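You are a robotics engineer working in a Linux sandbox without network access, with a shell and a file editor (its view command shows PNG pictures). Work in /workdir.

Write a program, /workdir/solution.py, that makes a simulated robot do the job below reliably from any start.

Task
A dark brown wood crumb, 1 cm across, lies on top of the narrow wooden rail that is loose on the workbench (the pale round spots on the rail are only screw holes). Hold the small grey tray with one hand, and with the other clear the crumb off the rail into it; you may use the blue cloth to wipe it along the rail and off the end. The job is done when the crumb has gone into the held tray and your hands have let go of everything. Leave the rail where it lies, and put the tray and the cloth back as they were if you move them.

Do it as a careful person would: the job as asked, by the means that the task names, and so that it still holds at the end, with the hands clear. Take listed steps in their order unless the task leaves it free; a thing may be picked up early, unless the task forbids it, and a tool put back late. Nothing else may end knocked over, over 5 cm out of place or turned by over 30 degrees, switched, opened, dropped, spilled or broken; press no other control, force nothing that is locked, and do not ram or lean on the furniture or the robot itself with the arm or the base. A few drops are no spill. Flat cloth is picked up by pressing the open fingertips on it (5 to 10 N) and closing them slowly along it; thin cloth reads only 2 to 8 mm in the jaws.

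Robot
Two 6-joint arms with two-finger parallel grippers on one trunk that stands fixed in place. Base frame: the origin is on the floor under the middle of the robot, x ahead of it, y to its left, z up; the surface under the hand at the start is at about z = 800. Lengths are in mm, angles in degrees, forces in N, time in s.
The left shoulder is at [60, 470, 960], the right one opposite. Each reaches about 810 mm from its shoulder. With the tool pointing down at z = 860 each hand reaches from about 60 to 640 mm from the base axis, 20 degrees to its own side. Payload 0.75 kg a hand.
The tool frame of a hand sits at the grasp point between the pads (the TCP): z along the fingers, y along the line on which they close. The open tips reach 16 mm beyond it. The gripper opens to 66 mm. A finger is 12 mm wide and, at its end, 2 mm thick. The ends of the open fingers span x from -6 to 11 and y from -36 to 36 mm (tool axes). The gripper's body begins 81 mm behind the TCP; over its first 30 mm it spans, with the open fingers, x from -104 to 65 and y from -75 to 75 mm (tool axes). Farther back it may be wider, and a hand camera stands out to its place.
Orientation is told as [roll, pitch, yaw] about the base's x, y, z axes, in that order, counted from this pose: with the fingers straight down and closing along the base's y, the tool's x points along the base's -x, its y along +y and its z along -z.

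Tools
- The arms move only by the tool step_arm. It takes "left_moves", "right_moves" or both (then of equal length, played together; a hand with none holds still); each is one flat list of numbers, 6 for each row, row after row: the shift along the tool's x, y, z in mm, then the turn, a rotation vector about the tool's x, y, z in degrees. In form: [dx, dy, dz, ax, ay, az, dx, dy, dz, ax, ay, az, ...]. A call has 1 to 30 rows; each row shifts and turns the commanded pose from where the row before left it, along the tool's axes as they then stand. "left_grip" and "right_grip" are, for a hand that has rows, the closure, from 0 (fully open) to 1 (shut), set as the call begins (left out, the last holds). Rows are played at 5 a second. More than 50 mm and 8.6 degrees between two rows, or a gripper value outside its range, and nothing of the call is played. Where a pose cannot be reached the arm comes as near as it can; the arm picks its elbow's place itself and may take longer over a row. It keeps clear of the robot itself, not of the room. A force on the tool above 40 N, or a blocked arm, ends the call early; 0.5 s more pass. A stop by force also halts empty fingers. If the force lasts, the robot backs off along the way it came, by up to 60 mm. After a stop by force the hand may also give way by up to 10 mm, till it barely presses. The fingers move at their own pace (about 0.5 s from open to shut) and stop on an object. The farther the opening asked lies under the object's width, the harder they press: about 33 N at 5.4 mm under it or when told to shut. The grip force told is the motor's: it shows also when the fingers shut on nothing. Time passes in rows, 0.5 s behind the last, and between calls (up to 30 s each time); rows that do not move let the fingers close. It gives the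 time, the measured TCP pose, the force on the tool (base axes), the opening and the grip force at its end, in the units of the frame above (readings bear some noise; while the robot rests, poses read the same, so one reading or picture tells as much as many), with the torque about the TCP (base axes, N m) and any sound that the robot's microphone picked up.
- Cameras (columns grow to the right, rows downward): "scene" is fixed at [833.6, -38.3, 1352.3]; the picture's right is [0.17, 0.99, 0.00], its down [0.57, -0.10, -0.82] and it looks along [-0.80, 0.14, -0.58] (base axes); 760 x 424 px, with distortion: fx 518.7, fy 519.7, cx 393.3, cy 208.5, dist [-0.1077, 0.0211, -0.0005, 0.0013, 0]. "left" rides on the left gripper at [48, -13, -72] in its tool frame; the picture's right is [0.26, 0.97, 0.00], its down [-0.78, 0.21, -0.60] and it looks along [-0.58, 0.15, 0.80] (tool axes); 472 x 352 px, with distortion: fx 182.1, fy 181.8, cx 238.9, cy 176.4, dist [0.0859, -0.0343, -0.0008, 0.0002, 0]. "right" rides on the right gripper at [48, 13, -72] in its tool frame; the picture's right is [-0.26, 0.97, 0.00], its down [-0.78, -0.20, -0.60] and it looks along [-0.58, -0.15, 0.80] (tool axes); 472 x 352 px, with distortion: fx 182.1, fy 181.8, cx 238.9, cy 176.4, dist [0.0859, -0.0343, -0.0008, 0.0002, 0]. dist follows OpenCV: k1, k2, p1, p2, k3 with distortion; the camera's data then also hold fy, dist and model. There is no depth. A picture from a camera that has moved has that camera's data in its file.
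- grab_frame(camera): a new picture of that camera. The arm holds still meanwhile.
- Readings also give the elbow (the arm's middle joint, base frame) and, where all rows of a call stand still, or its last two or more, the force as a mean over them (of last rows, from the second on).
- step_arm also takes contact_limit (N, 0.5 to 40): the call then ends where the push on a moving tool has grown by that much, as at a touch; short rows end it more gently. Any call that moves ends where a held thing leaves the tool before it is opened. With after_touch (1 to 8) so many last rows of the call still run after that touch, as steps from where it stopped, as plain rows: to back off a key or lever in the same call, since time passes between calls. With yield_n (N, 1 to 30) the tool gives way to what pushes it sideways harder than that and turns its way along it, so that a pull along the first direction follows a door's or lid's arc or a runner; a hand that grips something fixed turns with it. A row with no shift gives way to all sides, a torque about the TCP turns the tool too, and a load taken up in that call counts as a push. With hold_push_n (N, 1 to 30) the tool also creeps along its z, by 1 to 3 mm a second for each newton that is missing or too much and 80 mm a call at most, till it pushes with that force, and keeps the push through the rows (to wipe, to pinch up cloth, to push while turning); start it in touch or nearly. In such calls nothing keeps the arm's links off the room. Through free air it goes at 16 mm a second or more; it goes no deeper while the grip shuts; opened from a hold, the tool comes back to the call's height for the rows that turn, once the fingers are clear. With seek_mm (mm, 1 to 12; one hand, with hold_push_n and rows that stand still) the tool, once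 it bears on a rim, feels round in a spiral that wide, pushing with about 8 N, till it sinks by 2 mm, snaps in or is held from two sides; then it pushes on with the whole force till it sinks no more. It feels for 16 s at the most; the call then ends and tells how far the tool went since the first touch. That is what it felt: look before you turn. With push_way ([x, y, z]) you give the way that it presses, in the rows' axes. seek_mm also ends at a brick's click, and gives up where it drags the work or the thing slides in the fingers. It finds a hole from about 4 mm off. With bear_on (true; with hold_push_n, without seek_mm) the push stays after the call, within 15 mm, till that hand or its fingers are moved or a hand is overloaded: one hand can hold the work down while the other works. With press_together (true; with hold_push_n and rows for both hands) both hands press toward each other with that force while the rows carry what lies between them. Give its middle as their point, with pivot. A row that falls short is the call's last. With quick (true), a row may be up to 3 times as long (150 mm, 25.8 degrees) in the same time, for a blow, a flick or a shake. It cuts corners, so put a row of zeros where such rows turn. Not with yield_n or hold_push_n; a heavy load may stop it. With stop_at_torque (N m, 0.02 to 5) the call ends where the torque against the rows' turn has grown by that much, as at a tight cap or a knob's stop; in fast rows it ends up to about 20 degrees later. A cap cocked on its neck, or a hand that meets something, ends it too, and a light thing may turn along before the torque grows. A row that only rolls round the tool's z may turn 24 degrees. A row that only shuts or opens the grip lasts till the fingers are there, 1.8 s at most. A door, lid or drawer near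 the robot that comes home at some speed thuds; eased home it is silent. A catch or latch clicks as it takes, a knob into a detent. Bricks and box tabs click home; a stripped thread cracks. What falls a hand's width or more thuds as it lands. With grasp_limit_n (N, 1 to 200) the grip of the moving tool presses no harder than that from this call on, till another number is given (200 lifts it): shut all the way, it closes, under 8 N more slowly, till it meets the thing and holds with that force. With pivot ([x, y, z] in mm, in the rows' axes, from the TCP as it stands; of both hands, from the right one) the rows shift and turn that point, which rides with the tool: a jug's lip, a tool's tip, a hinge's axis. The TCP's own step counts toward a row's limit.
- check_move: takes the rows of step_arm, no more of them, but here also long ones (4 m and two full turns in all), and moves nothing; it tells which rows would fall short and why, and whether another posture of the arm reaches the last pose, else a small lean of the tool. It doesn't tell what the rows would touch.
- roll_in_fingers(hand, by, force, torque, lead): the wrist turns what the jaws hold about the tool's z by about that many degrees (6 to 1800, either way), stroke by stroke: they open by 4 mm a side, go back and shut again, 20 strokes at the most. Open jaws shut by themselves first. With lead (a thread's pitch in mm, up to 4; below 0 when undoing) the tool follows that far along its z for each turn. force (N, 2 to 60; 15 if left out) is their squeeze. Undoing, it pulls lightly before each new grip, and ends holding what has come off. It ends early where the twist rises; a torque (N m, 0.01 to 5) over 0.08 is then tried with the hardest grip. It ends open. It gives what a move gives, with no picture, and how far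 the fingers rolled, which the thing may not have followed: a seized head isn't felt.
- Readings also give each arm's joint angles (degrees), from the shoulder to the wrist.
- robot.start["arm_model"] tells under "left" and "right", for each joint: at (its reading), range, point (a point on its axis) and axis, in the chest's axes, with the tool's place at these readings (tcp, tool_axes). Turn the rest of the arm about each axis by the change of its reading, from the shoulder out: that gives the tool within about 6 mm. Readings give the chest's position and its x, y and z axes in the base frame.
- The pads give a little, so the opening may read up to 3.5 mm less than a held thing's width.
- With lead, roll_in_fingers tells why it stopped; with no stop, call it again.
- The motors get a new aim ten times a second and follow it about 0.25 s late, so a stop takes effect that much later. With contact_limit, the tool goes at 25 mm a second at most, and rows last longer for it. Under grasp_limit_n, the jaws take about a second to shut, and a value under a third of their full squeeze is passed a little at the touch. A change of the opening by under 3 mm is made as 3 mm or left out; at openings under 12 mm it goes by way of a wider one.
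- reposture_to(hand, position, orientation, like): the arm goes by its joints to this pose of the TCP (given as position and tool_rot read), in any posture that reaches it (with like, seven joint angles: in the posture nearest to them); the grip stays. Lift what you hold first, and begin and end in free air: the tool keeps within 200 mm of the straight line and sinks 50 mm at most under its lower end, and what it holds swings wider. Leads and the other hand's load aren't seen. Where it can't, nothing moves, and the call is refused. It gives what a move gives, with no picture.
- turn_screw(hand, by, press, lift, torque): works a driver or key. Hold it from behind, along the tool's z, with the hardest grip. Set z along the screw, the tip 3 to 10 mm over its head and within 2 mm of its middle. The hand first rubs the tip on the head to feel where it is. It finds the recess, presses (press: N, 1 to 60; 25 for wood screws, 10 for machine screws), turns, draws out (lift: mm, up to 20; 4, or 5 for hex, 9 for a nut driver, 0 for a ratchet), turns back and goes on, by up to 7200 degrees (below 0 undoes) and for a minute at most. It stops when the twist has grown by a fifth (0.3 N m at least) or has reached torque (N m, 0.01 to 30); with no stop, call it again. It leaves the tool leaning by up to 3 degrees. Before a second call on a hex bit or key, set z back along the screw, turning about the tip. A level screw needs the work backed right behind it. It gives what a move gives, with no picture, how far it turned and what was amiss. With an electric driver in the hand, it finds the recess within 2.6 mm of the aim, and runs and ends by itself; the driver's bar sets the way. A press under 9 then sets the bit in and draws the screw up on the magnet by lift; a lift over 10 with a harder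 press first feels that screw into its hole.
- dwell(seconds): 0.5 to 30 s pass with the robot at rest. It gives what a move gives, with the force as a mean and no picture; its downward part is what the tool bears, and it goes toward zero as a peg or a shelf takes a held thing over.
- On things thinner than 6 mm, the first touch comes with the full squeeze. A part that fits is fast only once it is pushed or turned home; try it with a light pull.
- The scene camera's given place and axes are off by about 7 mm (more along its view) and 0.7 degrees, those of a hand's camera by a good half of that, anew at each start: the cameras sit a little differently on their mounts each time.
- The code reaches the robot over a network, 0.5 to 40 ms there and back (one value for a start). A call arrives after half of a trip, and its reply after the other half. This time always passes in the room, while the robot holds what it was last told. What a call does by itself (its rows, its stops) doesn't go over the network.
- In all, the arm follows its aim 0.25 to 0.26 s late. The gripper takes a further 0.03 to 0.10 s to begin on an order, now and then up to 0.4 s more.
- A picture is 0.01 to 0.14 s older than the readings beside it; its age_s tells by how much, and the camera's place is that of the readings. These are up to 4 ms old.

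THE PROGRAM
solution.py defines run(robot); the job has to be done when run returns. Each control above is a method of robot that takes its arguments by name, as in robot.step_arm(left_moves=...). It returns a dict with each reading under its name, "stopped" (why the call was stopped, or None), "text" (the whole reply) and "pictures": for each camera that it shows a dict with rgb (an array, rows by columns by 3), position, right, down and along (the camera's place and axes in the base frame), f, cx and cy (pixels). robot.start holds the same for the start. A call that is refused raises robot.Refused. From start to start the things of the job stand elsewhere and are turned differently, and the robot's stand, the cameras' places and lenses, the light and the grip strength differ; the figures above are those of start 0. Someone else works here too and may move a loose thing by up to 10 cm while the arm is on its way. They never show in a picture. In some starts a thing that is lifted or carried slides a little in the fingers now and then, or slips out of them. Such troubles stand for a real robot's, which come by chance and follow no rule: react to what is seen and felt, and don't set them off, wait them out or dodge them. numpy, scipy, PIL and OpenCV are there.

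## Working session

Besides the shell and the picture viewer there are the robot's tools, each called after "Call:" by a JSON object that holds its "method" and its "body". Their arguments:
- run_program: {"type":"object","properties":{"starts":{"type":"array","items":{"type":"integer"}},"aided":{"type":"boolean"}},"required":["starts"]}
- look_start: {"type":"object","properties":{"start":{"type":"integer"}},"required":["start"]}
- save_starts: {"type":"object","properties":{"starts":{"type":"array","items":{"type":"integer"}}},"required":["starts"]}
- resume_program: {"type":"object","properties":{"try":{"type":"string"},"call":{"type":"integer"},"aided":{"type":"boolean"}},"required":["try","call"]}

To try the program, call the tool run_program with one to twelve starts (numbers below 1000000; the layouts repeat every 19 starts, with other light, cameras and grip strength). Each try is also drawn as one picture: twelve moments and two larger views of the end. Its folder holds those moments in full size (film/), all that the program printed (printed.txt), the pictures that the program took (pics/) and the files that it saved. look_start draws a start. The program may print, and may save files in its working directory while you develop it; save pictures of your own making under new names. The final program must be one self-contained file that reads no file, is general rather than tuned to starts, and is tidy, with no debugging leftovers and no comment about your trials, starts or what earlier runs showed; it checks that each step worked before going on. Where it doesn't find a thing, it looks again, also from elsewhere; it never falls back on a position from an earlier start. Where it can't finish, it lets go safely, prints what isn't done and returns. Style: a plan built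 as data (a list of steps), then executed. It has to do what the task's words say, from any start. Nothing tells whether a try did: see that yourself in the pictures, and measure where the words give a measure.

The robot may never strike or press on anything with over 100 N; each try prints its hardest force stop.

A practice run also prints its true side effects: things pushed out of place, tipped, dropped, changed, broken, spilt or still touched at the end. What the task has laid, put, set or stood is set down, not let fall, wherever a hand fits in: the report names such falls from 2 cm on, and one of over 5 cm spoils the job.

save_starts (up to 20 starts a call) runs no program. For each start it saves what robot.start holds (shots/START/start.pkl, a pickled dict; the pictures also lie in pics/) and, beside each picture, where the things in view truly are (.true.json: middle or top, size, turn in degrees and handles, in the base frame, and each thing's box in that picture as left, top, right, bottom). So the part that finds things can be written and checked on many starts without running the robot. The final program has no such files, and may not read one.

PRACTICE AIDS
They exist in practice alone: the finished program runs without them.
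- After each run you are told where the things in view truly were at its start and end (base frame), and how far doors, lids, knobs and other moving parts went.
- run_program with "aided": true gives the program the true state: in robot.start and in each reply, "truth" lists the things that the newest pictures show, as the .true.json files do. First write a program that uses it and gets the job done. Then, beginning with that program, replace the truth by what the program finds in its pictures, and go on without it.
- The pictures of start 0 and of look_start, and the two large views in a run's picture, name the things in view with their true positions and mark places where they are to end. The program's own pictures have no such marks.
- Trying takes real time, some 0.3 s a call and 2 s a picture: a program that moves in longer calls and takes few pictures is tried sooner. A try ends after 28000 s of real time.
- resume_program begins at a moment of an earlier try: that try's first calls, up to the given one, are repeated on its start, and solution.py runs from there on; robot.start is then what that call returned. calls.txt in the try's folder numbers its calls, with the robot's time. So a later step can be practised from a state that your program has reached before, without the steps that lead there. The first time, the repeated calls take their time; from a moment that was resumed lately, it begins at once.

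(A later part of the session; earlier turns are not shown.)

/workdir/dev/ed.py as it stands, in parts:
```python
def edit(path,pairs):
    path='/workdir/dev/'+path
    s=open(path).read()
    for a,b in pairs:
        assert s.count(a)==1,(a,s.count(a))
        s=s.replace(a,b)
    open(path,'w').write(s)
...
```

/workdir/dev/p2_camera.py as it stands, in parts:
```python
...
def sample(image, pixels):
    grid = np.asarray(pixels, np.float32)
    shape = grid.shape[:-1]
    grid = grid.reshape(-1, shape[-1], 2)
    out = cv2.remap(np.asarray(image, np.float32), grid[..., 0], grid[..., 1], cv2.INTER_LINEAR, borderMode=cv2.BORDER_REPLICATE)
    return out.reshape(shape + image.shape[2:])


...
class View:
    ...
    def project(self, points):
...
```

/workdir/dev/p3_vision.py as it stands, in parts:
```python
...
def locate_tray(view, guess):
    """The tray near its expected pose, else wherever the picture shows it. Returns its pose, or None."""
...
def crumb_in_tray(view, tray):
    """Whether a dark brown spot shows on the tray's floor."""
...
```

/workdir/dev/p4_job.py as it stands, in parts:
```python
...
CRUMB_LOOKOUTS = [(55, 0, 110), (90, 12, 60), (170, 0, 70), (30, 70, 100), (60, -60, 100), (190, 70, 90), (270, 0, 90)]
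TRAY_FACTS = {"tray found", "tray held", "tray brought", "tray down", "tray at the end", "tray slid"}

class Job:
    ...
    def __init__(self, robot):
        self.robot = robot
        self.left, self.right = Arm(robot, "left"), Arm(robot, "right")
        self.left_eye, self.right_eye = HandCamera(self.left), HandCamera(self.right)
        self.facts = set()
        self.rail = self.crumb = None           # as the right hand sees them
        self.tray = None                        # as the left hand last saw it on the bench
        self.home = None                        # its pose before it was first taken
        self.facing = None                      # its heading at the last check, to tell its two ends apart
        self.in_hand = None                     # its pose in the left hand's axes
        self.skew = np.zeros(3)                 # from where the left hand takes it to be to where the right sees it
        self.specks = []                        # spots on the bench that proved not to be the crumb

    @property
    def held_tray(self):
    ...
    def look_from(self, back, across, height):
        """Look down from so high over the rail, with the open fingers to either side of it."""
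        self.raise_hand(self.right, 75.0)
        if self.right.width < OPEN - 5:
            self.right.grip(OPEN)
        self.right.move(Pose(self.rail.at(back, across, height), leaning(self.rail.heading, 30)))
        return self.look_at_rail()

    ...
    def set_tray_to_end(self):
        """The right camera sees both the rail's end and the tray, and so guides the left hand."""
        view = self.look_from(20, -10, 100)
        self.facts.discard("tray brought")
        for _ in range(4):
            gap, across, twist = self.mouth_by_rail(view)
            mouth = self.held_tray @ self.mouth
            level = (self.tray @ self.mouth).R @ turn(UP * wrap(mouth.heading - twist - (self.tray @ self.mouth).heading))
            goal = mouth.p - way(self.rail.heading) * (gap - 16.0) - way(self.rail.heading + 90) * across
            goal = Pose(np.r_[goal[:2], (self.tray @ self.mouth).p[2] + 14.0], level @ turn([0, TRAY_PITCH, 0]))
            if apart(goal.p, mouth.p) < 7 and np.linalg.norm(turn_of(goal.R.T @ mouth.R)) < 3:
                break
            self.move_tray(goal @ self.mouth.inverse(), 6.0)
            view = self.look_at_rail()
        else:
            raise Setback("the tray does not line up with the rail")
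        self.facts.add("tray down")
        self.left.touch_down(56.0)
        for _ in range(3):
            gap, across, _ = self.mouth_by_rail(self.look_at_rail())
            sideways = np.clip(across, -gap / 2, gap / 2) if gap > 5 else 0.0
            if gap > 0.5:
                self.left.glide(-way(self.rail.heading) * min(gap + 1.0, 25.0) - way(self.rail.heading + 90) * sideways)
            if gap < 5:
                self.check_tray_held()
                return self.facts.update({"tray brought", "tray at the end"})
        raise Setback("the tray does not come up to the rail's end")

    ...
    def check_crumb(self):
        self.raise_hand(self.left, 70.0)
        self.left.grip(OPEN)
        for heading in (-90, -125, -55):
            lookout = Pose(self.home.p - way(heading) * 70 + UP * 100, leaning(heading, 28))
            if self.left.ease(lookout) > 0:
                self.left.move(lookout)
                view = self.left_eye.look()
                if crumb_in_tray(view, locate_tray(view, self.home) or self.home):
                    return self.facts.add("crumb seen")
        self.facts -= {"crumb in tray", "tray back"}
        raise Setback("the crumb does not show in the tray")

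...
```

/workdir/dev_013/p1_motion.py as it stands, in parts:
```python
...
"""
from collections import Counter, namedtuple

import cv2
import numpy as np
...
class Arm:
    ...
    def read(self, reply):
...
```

```bash
cd /workdir && cat dev/p3_vision.py; cat dev/env.py dev/lg.sh dev/ed.py; cat summ.py
```

```text
# ---------------------------------------------------------------- finding things

def tray_ring():
    """Points round the tray's rim, counter-clockwise from above, and the outward direction at each."""
    points, outward = [], []
    half = TRAY[:2] / 2 - TRAY_CORNER
    for k, corner in enumerate(((1, 1), (-1, 1), (-1, -1), (1, -1))):
        centre = np.r_[half * corner, 0.0]
        for angle in 90 * k + np.arange(7.5, 90, 15):
            points.append(centre + TRAY_CORNER * way(angle))
            outward.append(way(angle))
        for run in np.arange(1.0, 2 * half[k % 2], 2.5):
            points.append(centre + TRAY_CORNER * way(90 * k + 90) + run * way(90 * k + 180))
            outward.append(way(90 * k + 90))
    return np.array(points), np.array(outward)


def fit_tray(view, guess, doubt, frame=None):
    """Fit the tray's outline to the picture. Returns the pose and the share of the outline in view that matched.

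    `doubt` tells how far the guess may be off: three shifts and three turns, in the axes of `frame` or of
    the base. Height and tilt are fitted on the bench too, since a hand's readings are off by some degrees."""
    frame, doubt = frame or Pose(guess.p, np.eye(3)), np.array(doubt, float)
    blue, red = view.rgb[..., 2], view.rgb[..., 0]
    signal = cv2.GaussianBlur(blue - np.exp(view.bench_tone[0]) * red, (0, 0), 0.8) / np.exp(view.bench_tone[2])
    signal = np.clip(np.maximum(signal, (blue - 215.0) / 80.0), 0.0, 0.3) * (view.blue < 1.0)
    ring, outward = tray_ring()
    rim, foot = ring + UP * (TRAY[2] - 0.5), ring - outward * TRAY_FLARE + UP * 1.5
    wall_seen = ((guess.local(view.origin) - rim) * (outward * TRAY[2] - UP * TRAY_FLARE)).sum(1) > 0
    outline = np.where(wall_seen[:, None], foot, rim)
    ahead = outline + 0.1 * np.cross(UP, outward)

    def moved(x):
        return frame @ Pose(x[:3], turn(x[3:])) @ frame.inverse() @ guess

    def seen_at(trials, points):
        return view.project(frame.at(frame.local(guess.at(points)) @ np.swapaxes(turn(trials[:, 3:]), 1, 2) + trials[:, None, :3]))

    # Coarse: a cloud of trial poses is drawn together round those that have tray inside and none outside.
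    x, spread, random = np.zeros(6), np.diag(1.3 * doubt) ** 2, np.random.default_rng(0)
    for reach in (10.0, 7.0, 5.0, 3.5):
        trials = random.multivariate_normal(x, spread, 1200)
        pixels = seen_at(trials, outline[::4])
        step = reach * outward_normals(pixels, seen_at(trials, ahead[::4]))
        soft = cv2.GaussianBlur(signal, (0, 0), reach / 2) / 0.3
        shown = view.shows(pixels - step) & view.shows(pixels + step)
        score = ((sample(soft, pixels - step) - sample(soft, pixels + step) - 0.3) * shown).sum(1) / (shown.sum(1) + 4)
        best = trials[np.argsort(0.002 * ((trials / doubt) ** 2).sum(1) - score)[:40]]
        x, spread = best.mean(0), 1.3 * np.cov(best.T)

    # Fine: least squares on the edges that lie near the outline.
    stiffness = np.diag(2.0 / doubt ** 2)
    for reach in (7.0, 4.5, 3.0):
        pixels = view.project(moved(x).at(outline))
        normals = outward_normals(pixels, view.project(moved(x).at(ahead)))
        found, strength = view.edges(signal, pixels, normals, reach)
        shown = view.shows(pixels + 2 * normals) & view.shows(pixels - 2 * normals)
        use = shown & view.shows(found) & (strength > 0.04)
        if use.sum() < 18:
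            return guess, 0.0

        def misses(x):
            """Where a wall's outside shows but lies in the shade, the edge that is found is the rim's."""
            off = ((view.project(moved(x).at([outline[use], rim[use]])) - found[use]) * normals[use]).sum(-1)
            return np.where(np.abs(off[0]) < np.abs(off[1]) + 1.0, off[0], off[1])

        for scale in (reach, reach / 2, reach / 3):
            miss = misses(x)
            J = np.column_stack([np.clip((misses(x + step) - miss) / 0.01, -20, 20) for step in 0.01 * np.eye(6)])
            weighted = J.T / (1 + (miss / scale) ** 2) ** 2 / (0.6 * reach) ** 2
            x = x - np.linalg.solve(weighted @ J + stiffness, weighted @ miss + stiffness @ x)
    return moved(x), (np.abs(misses(x)) < 1.5).sum() / max(shown.sum(), 30)


def search_tray(view, z=BENCH_Z):
    """Search the whole bench for a grey patch of the tray's size. Returns its rough pose, or None."""
    cell = 4.0
    grid = plane_grid(np.array([0.0, 0.0, z + TRAY[2] * 0.6]), 0, np.arange(120, 760, cell), np.arange(-400, 560, cell))
    pixels = view.project(grid)
    shown = view.shows(pixels)
    grey, bench = sample(view.grey, pixels) * shown, sample(view.bench, pixels) * shown
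    span = np.arange(-26, 27) * cell
    best = np.full(grey.shape, -1.0), np.zeros(grey.shape)
    for heading in range(0, 180, 6):
        spots = plane_grid(np.zeros(3), -heading, span, span)
        beyond = np.maximum(np.abs(spots[..., 0]) - TRAY[0] / 2, np.abs(spots[..., 1]) - TRAY[1] / 2)
        inner, ring = beyond < 0, (beyond > 6) & (beyond < 24)
        score = (cv2.filter2D(grey - bench, -1, inner / inner.sum(), borderType=cv2.BORDER_CONSTANT)
                 + cv2.filter2D(0.5 * bench - 1.5 * grey, -1, ring / ring.sum(), borderType=cv2.BORDER_CONSTANT))
        best = np.maximum(best[0], score), np.where(score > best[0], heading, best[1])
    peak = np.unravel_index(best[0].argmax(), grey.shape)
    log('search_tray', round(best[0][peak], 2), grid[peak], best[1][peak])
    return Pose(np.r_[grid[peak][:2], z], turn(UP * best[1][peak])) if best[0][peak] > 0.6 else None


def locate_tray(view, guess):
    """The tray near its expected pose, else wherever the picture shows it. Returns its pose, or None."""
    fits = [fit_tray(view, guess, (14, 14, 10, 2, 2, 7))]
    rough = search_tray(view, guess.p[2]) if fits[0][1] < 0.8 else None
    if rough:
        twist = wrap(2 * (rough.heading - guess.heading)) / 2
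        fits.append(fit_tray(view, Pose(rough.p, turn(UP * twist) @ guess.R), (14, 14, 12, 2.5, 2.5, 12)))
    pose, share = max(fits, key=lambda fit: fit[1])
    log('locate_tray', [round(f[1], 2) for f in fits], pose.p, round(pose.heading, 1), 'tilt', np.degrees(pose.R[:2, 2]))
    return pose if share > 0.55 and abs(pose.p[2] - guess.p[2]) < 45 else None


def locate_held_tray(view, guess):
    """The tray in the fingers, where it can only slide and turn along the pads. Returns its pose, or None."""
    pose, share = fit_tray(view, guess, (3.5, 1.5, 11, 1.5, 4, 1.5), Pose(view.hand.p, turn(UP * view.hand.heading)))
    log('held fit', round(share, 2))
    return pose if share > 0.5 else None


class Rail:
    """The rail's top: a point on its middle line (the left end, if `end_seen`) and the heading to that end."""

    def __init__(self, end, heading, end_seen):
        self.end, self.heading, self.end_seen = end, heading, end_seen

    def at(self, back, across=0.0, up=0.0):
        return self.end - way(self.heading) * back + way(self.heading + 90) * across + UP * up

    def local(self, point):
        return -(point - self.end) @ way(self.heading), (point - self.end) @ way(self.heading + 90)


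def find_rail(view):
    """The longest narrow brown strip that has bench on both sides. Returns a Rail, or None."""
    cell = 1.5
    grid = plane_grid(np.array([0.0, 0.0, BENCH_Z + RAIL[2]]), 0, np.arange(220, 700, cell), np.arange(-700, 320, cell))
    pixels = view.project(grid)
    brown = ((sample(view.brown, pixels) > 0.5) & view.shows(pixels)).astype(np.uint8)
    brown = cv2.morphologyEx(brown, cv2.MORPH_OPEN, np.ones((4, 4), np.uint8))
    brown = cv2.morphologyEx(brown, cv2.MORPH_CLOSE, np.ones((13, 5), np.uint8))
    _, labels, stats, _ = cv2.connectedComponentsWithStats(brown)
    best, rail = 0.0, None
    for label in np.flatnonzero(stats[1:, cv2.CC_STAT_AREA] * cell ** 2 > 700) + 1:
        spots = grid[labels == label]
        axis = np.linalg.eigh(np.cov(spots[:, :2].T))[1][:, 1]
        heading = np.degrees(np.arctan2(axis[1], axis[0])) % 180
        strip = measure_strip(view, spots.mean(0), heading, np.ptp(spots @ way(heading)) / 2 + 40)
        if strip and strip[0] > best:
            best, rail = strip
    return rail


def measure_strip(view, centre, heading, half_length):
    """Straighten a brown strip and find its left end. Returns (length, Rail), or None.

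    It goes by the edge that is farther from the camera, since the rail's side shows along the other."""
    along, across = np.arange(-half_length, half_length, 1.0), np.arange(-55, 55.1, 0.5)
    blur = (view.origin[2] - centre[2]) / view.K[0, 0]
    for _ in range(3):
        pixels = view.project(plane_grid(centre, heading, along, across))
        shown = view.shows(pixels)
        brown, bench = sample(view.brown, pixels) * shown, sample(view.bench, pixels) * shown
        flank = np.r_[np.ones(8), np.zeros(9)][:, None] / 8
        rises, falls = (cv2.filter2D(bench, -1, k) * cv2.filter2D(brown, -1, k[::-1].copy()) for k in (flank, flank[::-1].copy()))
        low, high = across[rises[:130].argmax(0)], across[90 + falls[90:].argmax(0)]
        good = (rises[:130].max(0) > 0.5) & (falls[90:].max(0) > 0.5) & (high - low > 20) & (high - low < 80)
        if good.sum() < 20:
            return None
        middle = low + blur + RAIL[1] / 2 if (view.origin - centre) @ way(heading + 90) > 0 else high - blur - RAIL[1] / 2
        slope, offset = least_squares(lambda x: x[0] * along[good] + x[1] - middle[good], [0.0, np.median(middle[good])], loss="cauchy").x
        centre, heading = centre + way(heading + 90) * offset, heading + np.degrees(np.arctan(slope))
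    core = np.abs(across) < 9
    seen = shown[core].mean(0) > 0.5
    wood = ndimage.binary_opening(seen & (brown[core].sum(0) > 0.5 * shown[core].sum(0)), np.ones(7))
    if not wood.any():
        return None
    last = np.flatnonzero(wood)[-1]
    lit = sample(view.light, pixels)[core].mean(0) > -0.7
    end_seen = last + 9 < len(along) and seen[last + 2:last + 9].all() and (lit & seen)[last + 3:last + 30].any()
    return good.sum(), Rail(centre + way(heading) * (along[last] + 0.5 - blur), heading, bool(end_seen))


def dark_spots(view, grid, cell, ground, allowed):
    """Crumb-sized spots on a level grid that are darker than the `ground` round them.

    Returns (contrast, point) pairs, the best first."""
    pixels = view.project(grid)
    shown = view.shows(pixels) & ground
    light = sample(np.log(view.rgb.mean(2) + 6.0), pixels)
    weight = cv2.GaussianBlur(shown.astype(np.float32), (0, 0), 1.4 / cell)
    smooth = cv2.GaussianBlur(light * shown, (0, 0), 1.4 / cell) / np.maximum(weight, 1e-3)
    rows, columns = np.indices(light.shape)
    around = []
    for angle in range(0, 360, 30):
        spot = np.stack([columns, rows], -1) + way(angle)[:2] * 8.0 / cell
        around.append(np.where(sample(weight, spot) > 0.5, sample(smooth, spot), np.inf))
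    count = np.isfinite(around).sum(0)
    lengthwise, streak = np.minimum(around[0], around[6]), np.maximum(around[:6], around[6:]).min(0)
    level = np.take_along_axis(np.sort(around, 0), (count // 4)[None], 0)[0]
    level = np.minimum(level, np.minimum(lengthwise, streak) + 0.03)
    contrast = np.where(allowed & (weight > 0.7) & (count >= 6) & np.isfinite(lengthwise), level - smooth, 0.0)
    peaks = np.argwhere((contrast == ndimage.maximum_filter(contrast, int(14 / cell))) & (contrast > 0.03))
    spots = []
    for r, c in sorted(peaks, key=lambda rc: -contrast[tuple(rc)])[:4]:
        near = np.hypot(rows - r, columns - c) * cell < 5.5
        mass = np.clip(smooth[r, c] + 0.6 * contrast[r, c] - smooth, 0, None) * near * shown
        spots.append((float(contrast[r, c]), (grid * mass[..., None]).sum((0, 1)) / mass.sum()))
    return spots


def crumbs_on_rail(view, rail):
    cell = 0.7
    along, across = np.arange(-RAIL[0], 60, cell), np.arange(-30, 30, cell)
    along = along[view.inside(view.project(plane_grid(rail.end, rail.heading, along, np.zeros(1)))[0])]
    if len(along) < 40:
        return []
    grid = plane_grid(rail.at(0, 0, CRUMB_HEIGHT / 2), rail.heading, along, across)

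    def within(margin):
        return (np.abs(across) < RAIL[1] / 2 - margin)[:, None] & (along < (-margin if rail.end_seen else 60))[None]

    return dark_spots(view, grid, cell, within(0.5), within(3.0) & (sample(view.blue, view.project(grid)) < 0.25))


def covered(view, mask, grid):
    """Where a grid of 1 mm shows the pixels of `mask`, with crumb-sized holes filled in."""
    seen = (sample(mask, view.project(grid)) > 0.5).astype(np.uint8)
    return cv2.morphologyEx(seen, cv2.MORPH_CLOSE, cv2.getStructuringElement(cv2.MORPH_ELLIPSE, (19, 19))) > 0


def crumbs_on_bench(view, rail):
    grid = plane_grid(rail.at(0, 0, CRUMB_HEIGHT / 2 - RAIL[2]), rail.heading, np.arange(-400, 260.0), np.arange(-190, 190.0))
    ground = covered(view, view.bench, grid)
    return dark_spots(view, grid, 1.0, ground, ground)


def crumbs_near(view, point, heading, radius):
    cell = 0.6
    span = np.arange(-radius - 14, radius + 14, cell)
    grid = plane_grid(point, heading, span, span)
    return dark_spots(view, grid, cell, sample(view.grey, view.project(grid)) < 0.5, np.linalg.norm(grid - point, axis=-1) < radius)


def crumb_in_tray(view, tray):
    """Whether a dark brown spot shows on the tray's floor."""
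    local = plane_grid(UP * (TRAY_WALL + CRUMB_HEIGHT / 2), 0, np.arange(-75, 75.0), np.arange(-55, 55.0))
    grid = tray.at(local)
    floor = (np.abs(local[..., :2]) < TRAY[:2] / 2).all(-1) & covered(view, view.blue > 0.2, grid)
    spots = dark_spots(view, grid, 1.0, floor, floor)
    log('inside', [(round(c, 2), tray.local(p)[:2], round(float(sample(view.blue, view.project(p[None]))[0]), 2)) for c, p in spots[:3]])
    return any(contrast > 0.65 and sample(view.blue, view.project(point[None]))[0] < 0.33 for contrast, point in spots)
import sys, glob, json, os
for f in ('p0_debug','p1_motion','p2_camera','p3_vision','p4_job'): exec(open(f'/workdir/dev/{f}.py').read())
def start_view(s, side):
    d=pickle.load(open(f'/workdir/shots/{s}/start.pkl','rb'))
    v=View(d['pictures'][side])
    if side=='scene': return v,None,None
    R=Rotation.from_euler('xyz',d[side+'_tool_rot'],degrees=True).as_matrix()@np.diag([-1.,1,-1])
    return v,np.array(d[side+'_position'])+R@TIP,R
def truth(s):
    T={}
    for c in ['scene','left','right']:
        for t in json.load(open(f'/workdir/shots/{s}/pics/000_{c}.true.json'))['things']: T[t['name']]=t
    return T
def tile(ims,cols,path='/tmp/a.png'):
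    h=max(i.shape[0] for i in ims); w=max(i.shape[1] for i in ims)
    W=np.zeros((h*((len(ims)+cols-1)//cols),w*cols,3),np.uint8)
    for k,i in enumerate(ims):
        if i.ndim==2: i=np.dstack([i]*3)
        W[h*(k//cols):h*(k//cols)+i.shape[0],w*(k%cols):w*(k%cols)+i.shape[1]]=np.clip(i,0,255)
    cv2.imwrite(path,W[...,::-1])

def log(*a): LOG.append(a)
LOG=[]
def keep(*a): pass
class Fake:
    def __init__(s,start): s.start=start; s.q=[]
    def grab_frame(s,camera): return {'pictures':{camera:s.q.pop()}}
def rig(s):
    rb=Fake(pickle.load(open(f'/workdir/shots/{s}/start.pkl','rb')))
    return {h:HandCamera(Arm(rb,h)) for h in('left','right')}
def feed(cam,d):
    cam.arm.robot.q.append(d['pic']); cam.arm.width=d['width']; return cam.look()
def show(v,pts=(),sc=1,crop=None,mask=True):
    im=cv2.resize(np.clip(v.rgb*1.3,0,255),None,fx=sc,fy=sc,interpolation=cv2.INTER_CUBIC).clip(0,255).astype(np.uint8)
    if mask: cv2.drawContours(im,cv2.findContours(cv2.resize(v.free,None,fx=sc,fy=sc,interpolation=0),cv2.RETR_LIST,cv2.CHAIN_APPROX_NONE)[0],-1,(0,255,255),1)
    for P,col,r in pts:
        for u in v.project(np.atleast_2d(P)):
            cv2.circle(im,tuple(np.round(((u+.5)*sc-.5)*16).astype(int).tolist()),max(r*16,8),col,1,cv2.LINE_AA,4)
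    if crop: im=im[int(crop[1]*sc):int(crop[3]*sc),int(crop[0]*sc):int(crop[2]*sc)]
    return im
def load(*runs): return sum((pickle.load(open(f'/tmp/set_{r}.pkl','rb')) for r in runs),[])
def view_of(e):
    v=View(e['pic']); v.origin=e['origin']; v.free=np.unpackbits(e['free'])[:v.free.size].reshape(v.free.shape); v.hand=Pose(*e['hand']); v.width=e['width']; return v
#!/bin/bash
# lg.sh RUN pattern  -> compact log of all starts of a run
for d in /workdir/runs/$1_start*; do echo "== ${d##*/}"; grep -E "$2" $d/log.txt | sed 's/[()]//g; s/  */ /g; s/\[ /[/g' | cut -c1-${3:-150}; done
def edit(path,pairs):
    path='/workdir/dev/'+path
    s=open(path).read()
    for a,b in pairs:
        assert s.count(a)==1,(a,s.count(a))
        s=s.replace(a,b)
    open(path,'w').write(s)
def between(path,a,b,new):
    path='/workdir/dev/'+path
    s=open(path).read(); i=s.index(a); j=s.index(b,i) if b else len(s)
    open(path,'w').write(s[:i]+new+s[j:])
import pickle, json, sys
import numpy as np
for s in map(int,sys.argv[1:]):
    d=pickle.load(open(f'shots/{s}/start.pkl','rb'))
    T={}
    for c in ['scene','left','right']:
        for t in json.load(open(f'shots/{s}/pics/000_{c}.true.json'))['things']: T[t['name']]=t
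    print('==',s,'L',d['left_position'],'R',d['right_position'],'cam',d['pictures']['scene']['position'],d['pictures']['scene']['along'],d['pictures']['scene']['f'],d['pictures']['left']['f'],'chest',d['chest position'])
    print('    ', '; '.join(f"{n} {t.get('centre')} {t.get('yaw','')}" for n,t in T.items() if n in ('screw tray','bung chip','aft toe rail','microfibre cloth','flat pry bar','battery pack')))
```

```bash
cd /workdir && cat > /tmp/e1.py <<'EOF'
exec(open('/workdir/dev/ed.py').read())
edit('p3_vision.py',[('''def crumb_in_tray(view, tray):
    """Whether a dark brown spot shows on the tray's floor."""''','''def crumb_in_tray(view, tray, blurred=False):
    """Whether a dark brown spot shows on the tray's floor. From afar it is `blurred` with the grey round it."""'''),
('''    return any(contrast > 0.65 and sample(view.blue, view.project(point[None]))[0] < 0.33 for contrast, point in spots)''',
'''    least, bluest = (0.5, 0.42) if blurred else (0.65, 0.33)
    return any(contrast > least and sample(view.blue, view.project(point[None]))[0] < bluest for contrast, point in spots)''')])
edit('p4_job.py',[('''if crumb_in_tray(view, locate_tray(view, self.home) or self.home):''','''if crumb_in_tray(view, locate_tray(view, self.home) or self.home, blurred=True):'''),
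('''TRAY_FACTS = {''','''DOCK_LOOKOUTS = [(20, -10, 100), (5, 15, 115), (35, 0, 85)]
TRAY_FACTS = {'''),
('''        self.specks = []                        # spots on the bench that proved not to be the crumb
''','''        self.specks = []                        # spots on the bench that proved not to be the crumb
        self.dock_lookouts = cycle(DOCK_LOOKOUTS)
'''),
('''        view = self.look_from(20, -10, 100)
''','''        view = self.look_from(*next(self.dock_lookouts))
'''),
])
edit('p1_motion.py',[('from collections import Counter, namedtuple\n','from collections import Counter, namedtuple\nfrom itertools import cycle\n')])
EOF
python3 /tmp/e1.py && ./build.sh
```

```text
1193 solution.py
```

Call:
{"method": "run_program", "body": {"starts": [3,4,15,16,17,18], "aided": true}}

```text
start 3: the program ran to its end; ended at 262 s after 259 calls; force stops 0; side effects: none; picture: runs/016_start3/film.png
truly, at the start (base frame, mm): screw tray middle [345.0, 69.0, 816.0], turned 6.0 degrees; bung chip middle [470.0, -30.0, 840.0], turned 90.0 degrees; aft toe rail middle [470.0, -300.0, 819.0], turned 90.0 degrees; microfibre cloth middle [499.0, 401.0, 803.0], its own corners [[686.0, 256.0, 804.0], [643.0, 577.0, 803.0], [323.0, 540.0, 804.0], [365.0, 220.0, 803.0]], 100% lying open; spare pack release button middle [523.0, -390.0, 825.0], slid to -0.0 (shut 0.0, open 4.0); flat pry bar middle [675.0, -131.0, 812.0], turned 90.0 degrees; battery pack middle [580.0, -390.0, 822.0], turned 180.0 degrees; toe rail screw middle [738.0, 293.0, 807.0], turned 90.0 degrees; toe rail screw middle [738.0, 62.0, 807.0], turned 90.0 degrees
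truly, at the end (base frame, mm): screw tray middle [344.0, 63.0, 816.0], turned 7.0 degrees; bung chip middle [492.0, -77.0, 802.0], turned -75.0 degrees; aft toe rail middle [470.0, -300.0, 819.0], turned 90.0 degrees; flat pry bar middle [675.0, -131.0, 812.0], turned 90.0 degrees; spare pack release button middle [523.0, -390.0, 825.0], slid to -0.0 (shut 0.0, open 4.0); battery pack middle [580.0, -390.0, 822.0], turned 180.0 degrees; microfibre cloth middle [499.0, 401.0, 803.0], its own corners [[686.0, 256.0, 804.0], [643.0, 577.0, 803.0], [323.0, 540.0, 804.0], [365.0, 220.0, 803.0]], 100% lying open; forward toe rail middle [738.0, -352.0, 819.0], turned 90.0 degrees; toe rail screw middle [738.0, 293.0, 807.0], turned 90.0 degrees; battery charger middle [610.0, -535.0, 824.0], turned 90.0 degrees; long screwdriver middle [795.0, 19.0, 813.0], turned -92.0 degrees; rubber mallet middle [845.0, -390.0, 825.0], turned 93.0 degrees
truly, parts that move: spare pack release button slides from 0 (shut) to 4 (open) mm: -0 at the start, -0 to -0 on the way, -0 at the end
Setback (sweep the crumb into the tray): the crumb has moved
Setback (sweep the crumb into the tray): the crumb has moved
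Setback (sweep the crumb into the tray): the crumb is not where it was seen
Setback (find the crumb): the crumb is neither on the rail nor in the tray
Setback (pick up the fallen crumb): the crumb is not where it was seen
Setback (pick up the fallen crumb): the crumb is not where it was seen
Setback (find the crumb): the crumb is not to be seen
Setback (pick up the fallen crumb): the crumb is not where it was seen
Setback (find the crumb): the crumb is not to be seen
Setback (pick up the fallen crumb): the crumb is not where it was seen
Setback (pick up the fallen crumb): the crumb is not where it was seen
Setback (find the crumb): the crumb is not to be seen
Setback (pick up the fallen crumb): the crumb is not where it was seen
Setback (pick up the fallen crumb): the crumb is not where it was seen
Not done: find the crumb; hold the tray against the rail's end; sweep the crumb into the tray; put the tray back; see that the crumb is still in the tray; clear the hands

start 4: the program ran to its end; ended at 128 s after 117 calls; force stops 0; side effects: none; picture: runs/016_start4/film.png
truly, at the start (base frame, mm): screw tray middle [286.0, 102.0, 816.0], turned 39.0 degrees; bung chip middle [420.0, -30.0, 840.0], turned 90.0 degrees; aft toe rail middle [420.0, -300.0, 819.0], turned 90.0 degrees; flat pry bar middle [625.0, -131.0, 812.0], turned 90.0 degrees; spare pack release button middle [473.0, -390.0, 825.0], slid to -0.0 (shut 0.0, open 4.0); microfibre cloth middle [449.0, 401.0, 803.0], its own corners [[636.0, 256.0, 804.0], [593.0, 577.0, 803.0], [272.0, 540.0, 804.0], [315.0, 220.0, 803.0]], 100% lying open; toe rail screw middle [688.0, 62.0, 807.0], turned 90.0 degrees; battery pack middle [530.0, -390.0, 822.0], turned -180.0 degrees
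truly, at the end (base frame, mm): screw tray middle [289.0, 99.0, 816.0], turned 40.0 degrees; bung chip middle [246.0, 80.0, 806.0], turned -174.0 degrees; aft toe rail middle [420.0, -302.0, 819.0], turned 90.0 degrees; flat pry bar middle [625.0, -131.0, 812.0], turned 90.0 degrees; spare pack release button middle [473.0, -390.0, 825.0], slid to -0.0 (shut 0.0, open 4.0); battery pack middle [530.0, -390.0, 822.0], turned -180.0 degrees; microfibre cloth middle [449.0, 401.0, 803.0], its own corners [[636.0, 256.0, 804.0], [593.0, 577.0, 803.0], [272.0, 540.0, 804.0], [315.0, 220.0, 803.0]], 100% lying open; forward toe rail middle [688.0, -352.0, 819.0], turned 90.0 degrees; toe rail screw middle [688.0, 62.0, 807.0], turned 90.0 degrees; battery charger middle [560.0, -535.0, 824.0], turned 90.0 degrees; rubber mallet middle [795.0, -390.0, 825.0], turned 93.0 degrees
truly, parts that move: spare pack release button slides from 0 (shut) to 4 (open) mm: -0 at the start, -0 to -0 on the way, -0 at the end
Done: the crumb is in the tray, and the tray is back in its place.

start 15: the program ran to its end; ended at 109 s after 104 calls; force stops 0; side effects: rag was pushed out of place; picture: runs/016_start15/film.png
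truly, at the start (base frame, mm): screw tray middle [328.0, 136.0, 816.0], turned -102.0 degrees; bung chip middle [420.0, -80.0, 840.0], turned 90.0 degrees; microfibre cloth middle [449.0, 350.0, 803.0], its own corners [[637.0, 206.0, 804.0], [593.0, 527.0, 803.0], [272.0, 488.0, 804.0], [318.0, 170.0, 807.0]], 100% lying open; aft toe rail middle [420.0, -350.0, 819.0], turned 90.0 degrees; flat pry bar middle [625.0, -181.0, 812.0], turned 90.0 degrees; spare pack release button middle [473.0, -440.0, 825.0], slid to -0.0 (shut 0.0, open 4.0); toe rail screw middle [688.0, 12.0, 807.0], turned 90.0 degrees; toe rail screw middle [688.0, 243.0, 807.0], turned 90.0 degrees; battery pack middle [530.0, -440.0, 822.0], turned 180.0 degrees
truly, at the end (base frame, mm): screw tray middle [328.0, 137.0, 822.0], turned -100.0 degrees; bung chip middle [308.0, 115.0, 810.0], turned 104.0 degrees; aft toe rail middle [419.0, -350.0, 819.0], turned 90.0 degrees; microfibre cloth middle [457.0, 290.0, 808.0], its own corners [[628.0, 182.0, 805.0], [546.0, 491.0, 803.0], [261.0, 341.0, 804.0], [327.0, 170.0, 847.0]], 78% lying open; flat pry bar middle [625.0, -181.0, 812.0], turned 90.0 degrees; spare pack release button middle [473.0, -440.0, 825.0], slid to -0.0 (shut 0.0, open 4.0); battery pack middle [530.0, -440.0, 822.0], turned 180.0 degrees; forward toe rail middle [688.0, -402.0, 819.0], turned 90.0 degrees; toe rail screw middle [688.0, 12.0, 807.0], turned 90.0 degrees; toe rail screw middle [688.0, 243.0, 807.0], turned 90.0 degrees; battery charger middle [560.0, -585.0, 824.0], turned 90.0 degrees; rubber mallet middle [795.0, -440.0, 825.0], turned 93.0 degrees
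truly, parts that move: spare pack release button slides from 0 (shut) to 4 (open) mm: -0 at the start, -0 to -0 on the way, -0 at the end
Done: the crumb is in the tray, and the tray is back in its place.

start 16: the program ran to its end; ended at 114 s after 110 calls; force stops 0; side effects: none; picture: runs/016_start16/film.png
truly, at the start (base frame, mm): screw tray middle [368.0, 105.0, 816.0], turned -19.0 degrees; bung chip middle [420.0, -30.0, 840.0], turned 90.0 degrees; aft toe rail middle [420.0, -300.0, 819.0], turned 90.0 degrees; microfibre cloth middle [449.0, 401.0, 803.0], its own corners [[636.0, 256.0, 804.0], [593.0, 577.0, 803.0], [273.0, 540.0, 804.0], [315.0, 220.0, 803.0]], 100% lying open; flat pry bar middle [625.0, -131.0, 812.0], turned 90.0 degrees
truly, at the end (base frame, mm): screw tray middle [365.0, 105.0, 816.0], turned -15.0 degrees; bung chip middle [360.0, 76.0, 807.0], turned 24.0 degrees; aft toe rail middle [420.0, -299.0, 819.0], turned 90.0 degrees; flat pry bar middle [625.0, -131.0, 812.0], turned 90.0 degrees; spare pack release button middle [473.0, -390.0, 825.0], slid to -0.0 (shut 0.0, open 4.0); battery pack middle [530.0, -390.0, 822.0], turned 180.0 degrees; microfibre cloth middle [449.0, 401.0, 803.0], its own corners [[636.0, 256.0, 804.0], [593.0, 577.0, 803.0], [273.0, 540.0, 804.0], [315.0, 220.0, 803.0]], 100% lying open; forward toe rail middle [688.0, -352.0, 819.0], turned 90.0 degrees; toe rail screw middle [688.0, 293.0, 807.0], turned 90.0 degrees; battery charger middle [560.0, -535.0, 824.0], turned 90.0 degrees
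truly, parts that move: spare pack release button slides from 0 (shut) to 4 (open) mm: -0 at the start, -0 to -0 on the way, -0 at the end
Done: the crumb is in the tray, and the tray is back in its place.

start 17: the program ran to its end; ended at 119 s after 108 calls; force stops 0; side effects: rag was pushed out of place; picture: runs/016_start17/film.png
truly, at the start (base frame, mm): screw tray middle [323.0, 132.0, 816.0], turned 24.0 degrees; bung chip middle [420.0, -80.0, 840.0], turned 90.0 degrees; aft toe rail middle [420.0, -350.0, 819.0], turned 90.0 degrees; flat pry bar middle [625.0, -181.0, 812.0], turned 90.0 degrees; microfibre cloth middle [449.0, 350.0, 803.0], its own corners [[636.0, 206.0, 804.0], [593.0, 527.0, 803.0], [272.0, 489.0, 804.0], [316.0, 172.0, 807.0]], 100% lying open; toe rail screw middle [688.0, 12.0, 807.0], turned 90.0 degrees; battery pack middle [530.0, -440.0, 822.0], turned 180.0 degrees
truly, at the end (base frame, mm): screw tray middle [322.0, 121.0, 822.0], turned 22.0 degrees; bung chip middle [267.0, 109.0, 814.0], turned -52.0 degrees; aft toe rail middle [420.0, -346.0, 819.0], turned 90.0 degrees; microfibre cloth middle [422.0, 277.0, 805.0], its own corners [[634.0, 190.0, 817.0], [505.0, 484.0, 803.0], [218.0, 336.0, 803.0], [345.0, 173.0, 826.0]], 86% lying open; flat pry bar middle [625.0, -181.0, 812.0], turned 90.0 degrees; spare pack release button middle [473.0, -440.0, 825.0], slid to -0.0 (shut 0.0, open 4.0); battery pack middle [530.0, -440.0, 822.0], turned 180.0 degrees; forward toe rail middle [688.0, -402.0, 819.0], turned 90.0 degrees; toe rail screw middle [688.0, 12.0, 807.0], turned 90.0 degrees; toe rail screw middle [688.0, 243.0, 807.0], turned 90.0 degrees; battery charger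 middle [560.0, -585.0, 824.0], turned 90.0 degrees
truly, parts that move: spare pack release button slides from 0 (shut) to 4 (open) mm: -0 at the start, -0 to -0 on the way, -0 at the end
Done: the crumb is in the tray, and the tray is back in its place.

start 18: the program ran to its end; ended at 117 s after 108 calls; force stops 0; side effects: none; picture: runs/016_start18/film.png
truly, at the start (base frame, mm): screw tray middle [365.0, 78.0, 816.0], turned -129.0 degrees; bung chip middle [470.0, -80.0, 840.0], turned 90.0 degrees; microfibre cloth middle [499.0, 351.0, 803.0], its own corners [[686.0, 206.0, 804.0], [643.0, 527.0, 803.0], [323.0, 490.0, 804.0], [365.0, 170.0, 803.0]], 100% lying open; aft toe rail middle [470.0, -350.0, 819.0], turned 90.0 degrees; flat pry bar middle [675.0, -181.0, 812.0], turned 90.0 degrees; spare pack release button middle [523.0, -440.0, 825.0], slid to -0.0 (shut 0.0, open 4.0); toe rail screw middle [738.0, 243.0, 807.0], turned 90.0 degrees; battery pack middle [580.0, -440.0, 822.0], turned 180.0 degrees
truly, at the end (base frame, mm): screw tray middle [367.0, 76.0, 816.0], turned -128.0 degrees; bung chip middle [330.0, 45.0, 806.0], turned 54.0 degrees; aft toe rail middle [470.0, -350.0, 819.0], turned 90.0 degrees; flat pry bar middle [675.0, -181.0, 812.0], turned 90.0 degrees; spare pack release button middle [523.0, -440.0, 825.0], slid to -0.0 (shut 0.0, open 4.0); microfibre cloth middle [499.0, 351.0, 803.0], its own corners [[686.0, 206.0, 804.0], [643.0, 527.0, 803.0], [323.0, 490.0, 804.0], [365.0, 170.0, 803.0]], 100% lying open; battery pack middle [580.0, -440.0, 822.0], turned 180.0 degrees; forward toe rail middle [738.0, -402.0, 819.0], turned 90.0 degrees; battery charger middle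 [610.0, -585.0, 824.0], turned 90.0 degrees
truly, parts that move: spare pack release button slides from 0 (shut) to 4 (open) mm: -0 at the start, -0 to -0 on the way, -0 at the end
Done: the crumb is in the tray, and the tray is back in its place.
```

View /workdir/runs/016_start15/film.png

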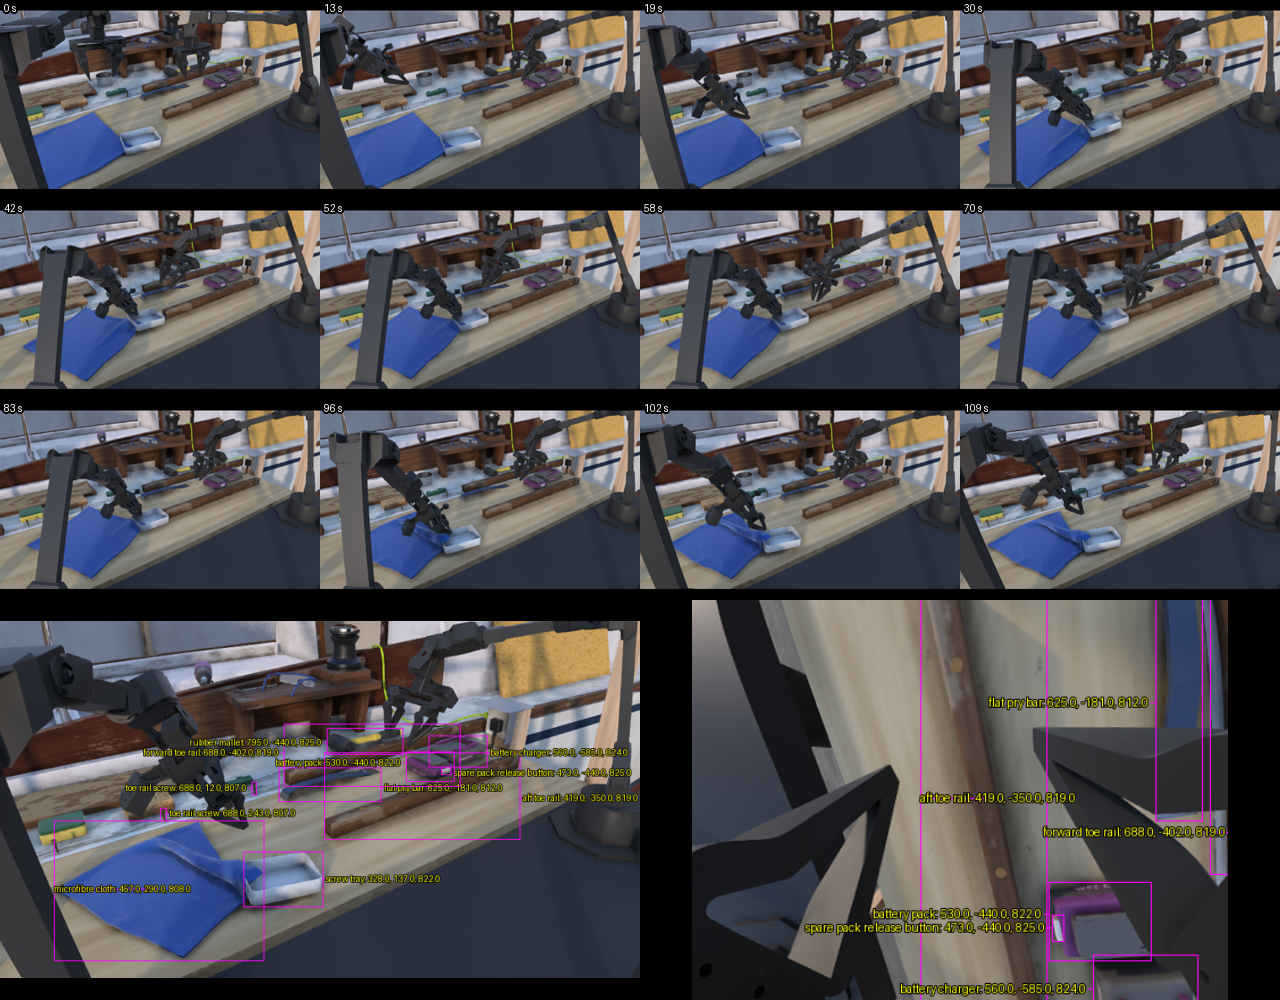

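```bash
cd /workdir; sed 's/[()]//g; s/  */ /g; s/\[ /[/g' runs/016_start3/log.txt | grep -vE '^(glide|move|rail|held fit|locate_tray|search_tray)' | cut -c1-170 | sed -n 1,120p
```

```text
STEP find the rail
LOOK 1 right tray [345, 69, 816] 6 0 chip [470, -30, 840] 90 0
LOOK 2 right tray [345, 69, 816] 6 0 chip [470, -30, 840] 90 0
STEP find the tray
LOOK 3 left tray [345, 69, 816] 6 0 chip [470, -30, 840] 90 0
LOOK 4 left tray [345, 69, 816] 6 0 chip [470, -30, 840] 90 0
STEP take hold of the tray
grip choice [63.5 10. 10. ] -89 lean 34 merit 31.7
LOOK 5 left tray [345, 69, 816] 6 0 chip [470, -30, 840] 90 0
take 130 [-3.5, 1.3, -1.1], [3.3, 74.3, 105.1]
grip left 34.0 -> 34.0
LOOK 6 left tray [345, 69, 816] 6 0 chip [470, -30, 840] 90 0
take 55 [-4.9, -1.4, 2.5], [5.3, 30.4, 43.2]
LOOK 7 left tray [345, 69, 816] 6 0 chip [470, -30, 840] 90 0
take 0 [-6.7, -2. , -0.2], [8. , 2. , 1.5]
grip left 0.0 -> 1.9
LOOK 8 left tray [350, 68, 834] 6 1 chip [470, -30, 840] 90 0
in hand True width 1.9 [63. 9.5 9.8] lean 33.5
STEP bring the tray to the rail
LOOK 9 left tray [471, 124, 830] 0 1 chip [470, -30, 840] 90 0
in hand True width 1.9 [63. 9.2 9.6] lean 33.1
STEP find the crumb
LOOK 10 right tray [472, 123, 830] 0 1 chip [470, -30, 840] 90 0
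spots [0.16, [54. , 0.6], 0.07, [188.6, -11.6], 0.07, [307.4, -11.2]] [0.4, [414.7, 101.2, 802.5], 0.33, [531.5, -319.4, 802.5], 0.32, [528.9, 96.1, 802.5]]
LOOK 11 right tray [472, 123, 830] 0 1 chip [470, -30, 840] 90 0
spots [0.24, [55.6, 0.4], 0.09, [175.8, -12.1], 0.08, [258.3, 7.4]] []
STEP hold the tray against the rail's end
LOOK 12 right tray [472, 123, 830] 0 1 chip [470, -30, 840] 90 0
MOUTH gap 63.1 across 1.3 twist 0.2
LOOK 13 right tray [471, 80, 830] 0 8 chip [470, -30, 840] 90 0
MOUTH gap 12.2 across 4.3 twist -0.7
LOOK 14 right tray [473, 75, 816] 0 0 chip [470, -30, 840] 90 0
MOUTH gap 7.4 across 0.3 twist -0.9
LOOK 15 right tray [474, 71, 816] 0 0 chip [470, -30, 840] 90 0
MOUTH gap 3.7 across -0.1 twist -0.9
LOOK 16 left tray [475, 67, 816] 0 0 chip [470, -30, 840] 90 0
in hand True width 1.9 [63.2 9. 5.5] lean 31.9
STEP sweep the crumb into the tray
grip right 26.0 -> 25.9
LOOK 17 right tray [475, 66, 816] 0 0 chip [476, -81, 841] -46 91
spots [0.3, [106.3, -9.2], 0.09, [91.7, 6.9], 0.05, [154.6, -12.6]] []
SETBACK the crumb has moved
LOOK 18 left tray [475, 66, 816] 0 0 chip [476, -81, 841] -46 91
in hand True width 1.9 [63.2 8.3 5.2] lean 30.9
STEP sweep the crumb into the tray
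grip right 26.0 -> 25.9
LOOK 19 right tray [475, 66, 816] 0 0 chip [476, -81, 841] -46 91
spots [0.44, [112.7, -8. ], 0.09, [4.5, 5.9], 0.08, [97.7, 7.7]] []
LOOK 20 right tray [475, 66, 816] 0 0 chip [476, -81, 841] -46 91
near [0.62, [2.6, -3.4, 0. ]]
LOOK 21 right tray [475, 66, 816] 0 0 chip [476, -81, 841] -46 91
near [0.75, [0.4, -0.2, -0. ]]
TOUCH [-3.2 9.1 1.2] back 112.7 across -8.0
line up 2.7 0.0
line up 1.8 0.5
line up 0.3 0.4
LOOK 22 left tray [475, 66, 816] 0 0 chip [476, -81, 841] -46 91
in hand True width 1.9 [63.2 7.8 4.7] lean 30.2
LOOK 23 right tray [475, 66, 816] 0 0 chip [483, -65, 840] -30 23
near [0.76, [4.3, -1.7, 0. ]]
TOUCH [6.3 6.9 0.5] back 96.1 across -11.6
line up -7.3 0.7
line up -3.0 0.3
line up -0.8 0.5
LOOK 24 left tray [475, 66, 816] 0 0 chip [483, -65, 840] -30 23
in hand True width 1.9 [63.1 7.5 4.4] lean 30.0
LOOK 25 right tray [475, 65, 816] 0 0
near [0.12, [-6.3, -14.1, 0. ], 0.12, [-1.8, -4.2, -0. ]]
SETBACK the crumb has moved
LOOK 26 left tray [475, 65, 816] 0 0
in hand True width 1.9 [63. 7.2 4.2] lean 29.6
STEP sweep the crumb into the tray
grip right 26.0 -> 25.9
LOOK 27 right tray [475, 65, 816] 0 0
spots [0.08, [104.3, -6.1], 0.08, [93.9, 7.5], 0.07, [2.2, 7.4]] [0.35, [514.2, 30.9, 802.5], 0.35, [429.1, 37.7, 802.5], 0.28, [600.4, 135.2, 802.5]]
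SETBACK the crumb is not where it was seen
LOOK 28 left tray [475, 65, 816] 0 0
in hand True width 1.9 [62.9 7.1 4.1] lean 29.4
STEP find the crumb
grip right 66.0 -> 65.9
LOOK 29 right tray [475, 65, 816] 0 0 chip [492, -77, 802] -75 96
LOOK 30 left tray [475, 65, 816] 0 0 chip [492, -77, 802] -75 96
in hand True width 1.9 [62.9 7. 4. ] lean 29.3
inside [0.25, [55.7, -43.2], 0.52, 0.19, [57.9, -4.5], 0.61, 0.11, [-56.5, -40. ], 0.58]
inside [0.43, [9.9, -41.2], 0.26, 0.38, [-59.2, 39.3], 0.61, 0.35, [-15.9, -41.1], 0.22]
spots [0.08, [98.9, -3.8], 0.07, [88.4, 9.9], 0.07, [199.7, 9.2]] [0.35, [510.5, -325.5, 802.5], 0.34, [535.7, -318.6, 802.5], 0.32, [424.4, 31.4, 802.5]]
LOOK 31 right tray [475, 65, 816] 0 0 chip [492, -77, 802] -75 96
spots [0.07, [95.5, 8.3], 0.07, [205.2, 7.5], 0.06, [102.3, -5.5]] [0.99, [491.9, -74. , 802.5], 0.45, [425.3, 32.8, 802.5], 0.42, [535.4, 25.1, 802.5]]
SETBACK the crumb is neither on the rail nor in the tray
LOOK 32 left tray [475, 65, 816] 0 0 chip [492, -77, 802] -75 96
in hand True width 1.9 [62.8 7. 3.9] lean 29.2
STEP bring the tray to the rail
LOOK 33 left tray [476, 118, 824] -1 2 chip [492, -77, 802] -75 96
in hand True width 1.9 [62.3 6.7 4. ] lean 28.9
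STEP find the crumb
LOOK 34 right tray [476, 118, 824] -1 2 chip [492, -77, 802] -75 96
LOOK 35 left tray [476, 118, 824] -1 2 chip [492, -77, 802] -75 96
in hand True width 1.9 [62.2 6.4 3.8] lean 28.5
inside [0.2, [-54.4, -42.5], 0.49, 0.15, [57.4, -4.5], 0.53, 0.11, [63.4, -30.1], 0.28]
inside [0.32, [-59.9, -24.8], 0.56, 0.12, [-60.7, 28.6], 0.59, 0.11, [-60.7, 10.9], 0.58]
spots [0.09, [94.2, -14.4], 0.09, [169.3, -12. ], 0.08, [90.3, 9.7]] [0.4, [418.7, 92.9, 802.5], 0.39, [514.2, -323.5, 802.5], 0.3, [481.5, 36.9, 802.5]]
LOOK 36 right tray [476, 118, 824] -1 2 chip [492, -77, 802] -75 96
spots [0.07, [173.7, -13.7], 0.07, [206.8, 7.4], 0.07, [93.6, 8.1]] [0.91, [491.2, -74.3, 802.5], 0.38, [422.6, 97.5, 802.5], 0.27, [493.6, 42.9, 802.5]]
STEP pick up the fallen crumb
grip right 19.0 -> 19.2
pinch choice -5 10 0.0
LOOK 37 right tray [476, 117, 824] -1 2 chip [492, -77, 802] -75 96
spots [0.08, [21.5, -3.3], 0.06, [100.2, -11.9], 0.06, [128.9, -0.1]] [0.28, [650.1, -151. , 802.5], 0.25, [646.3, -171.6, 802.5], 0.2, [643.7, -187.2, 802.5]]
SETBACK the crumb is not where it was seen
LOOK 38 left tray [476, 117, 824] -1 2 chip [492, -77, 802] -75 96
in hand True width 1.9 [62.2 6.5 3.8] lean 28.4
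STEP find the crumb
grip right 66.0 -> 65.9
LOOK 39 right tray [476, 117, 823] -1 2 chip [492, -77, 802] -75 96
LOOK 40 left tray [476, 117, 823] -1 2 chip [492, -77, 802] -75 96
in hand True width 1.9 [62.2 6.4 3.8] lean 28.2
inside [0.2, [-53.9, -42.1], 0.49, 0.14, [57.3, -4.1], 0.52, 0.12, [63.4, -36.6], 0.29]
inside [0.37, [-60.5, -25. ], 0.56, 0.12, [-61.2, 22.8], 0.59, 0.11, [59.7, -13.7], 0.47]
spots [0.08, [93.4, -14.4], 0.07, [255. , 7.3], 0.07, [305.7, -11.2]] [0.4, [416.7, 93.1, 802.5], 0.33, [512.2, -324.8, 802.5], 0.32, [487.2, 21.6, 802.5]]
LOOK 41 right tray [476, 117, 823] -1 2 chip [492, -77, 802] -75 96
```

```bash
cd /workdir && cat dev/crop.py; ls runs/016_start15 | head -50; python3 dev/crop.py /tmp/a.png 3 1 0 0 472 352 1.2 runs/016_start15/v00{4,5,6,7,8,9}_left.pkl runs/016_start17/v00{4,5,6,7,8,9}_left.pkl; grep -h 'grip choice' runs/016_start1[57]/log.txt
```

```text
# crop.py out cols scale x0 y0 x1 y1 gain files...
import sys,pickle,cv2,numpy as np
out,cols,sc=sys.argv[1],int(sys.argv[2]),float(sys.argv[3]); x0,y0,x1,y1=map(int,sys.argv[4:8]); g=float(sys.argv[8])
ims=[]
for f in sys.argv[9:]:
    im=pickle.load(open(f,'rb'))['pic']['rgb'][y0:y1,x0:x1]
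    im=cv2.resize(np.clip(im*g,0,255).astype(np.uint8),None,fx=sc,fy=sc,interpolation=cv2.INTER_CUBIC)
    cv2.putText(im,f.split('start')[-1][:-4],(3,12),0,0.4,(255,255,0),1); ims.append(im)
while len(ims)%cols: ims.append(ims[0]*0)
cv2.imwrite(out,np.vstack([np.hstack(ims[i:i+cols]) for i in range(0,len(ims),cols)])[...,::-1])
calls.txt
film
film.png
log.txt
pics
printed.txt
solution.py
v001_right.pkl
v002_right.pkl
v003_left.pkl
v004_left.pkl
v005_left.pkl
v006_left.pkl
v007_left.pkl
v008_left.pkl
v009_left.pkl
v010_right.pkl
v011_right.pkl
v012_right.pkl
v013_right.pkl
v014_right.pkl
v015_left.pkl
v016_right.pkl
v017_right.pkl
v018_right.pkl
v019_left.pkl
v020_right.pkl
v021_left.pkl
v022_right.pkl
v023_left.pkl
v024_right.pkl
v025_left.pkl
v026_left.pkl
v027_left.pkl
v028_left.pkl
grip choice [ 26.  -43.5  10. ] -97 lean 34 merit 39.3
grip choice [26.  43.5 10. ] -162 lean 34 merit 36.4
```

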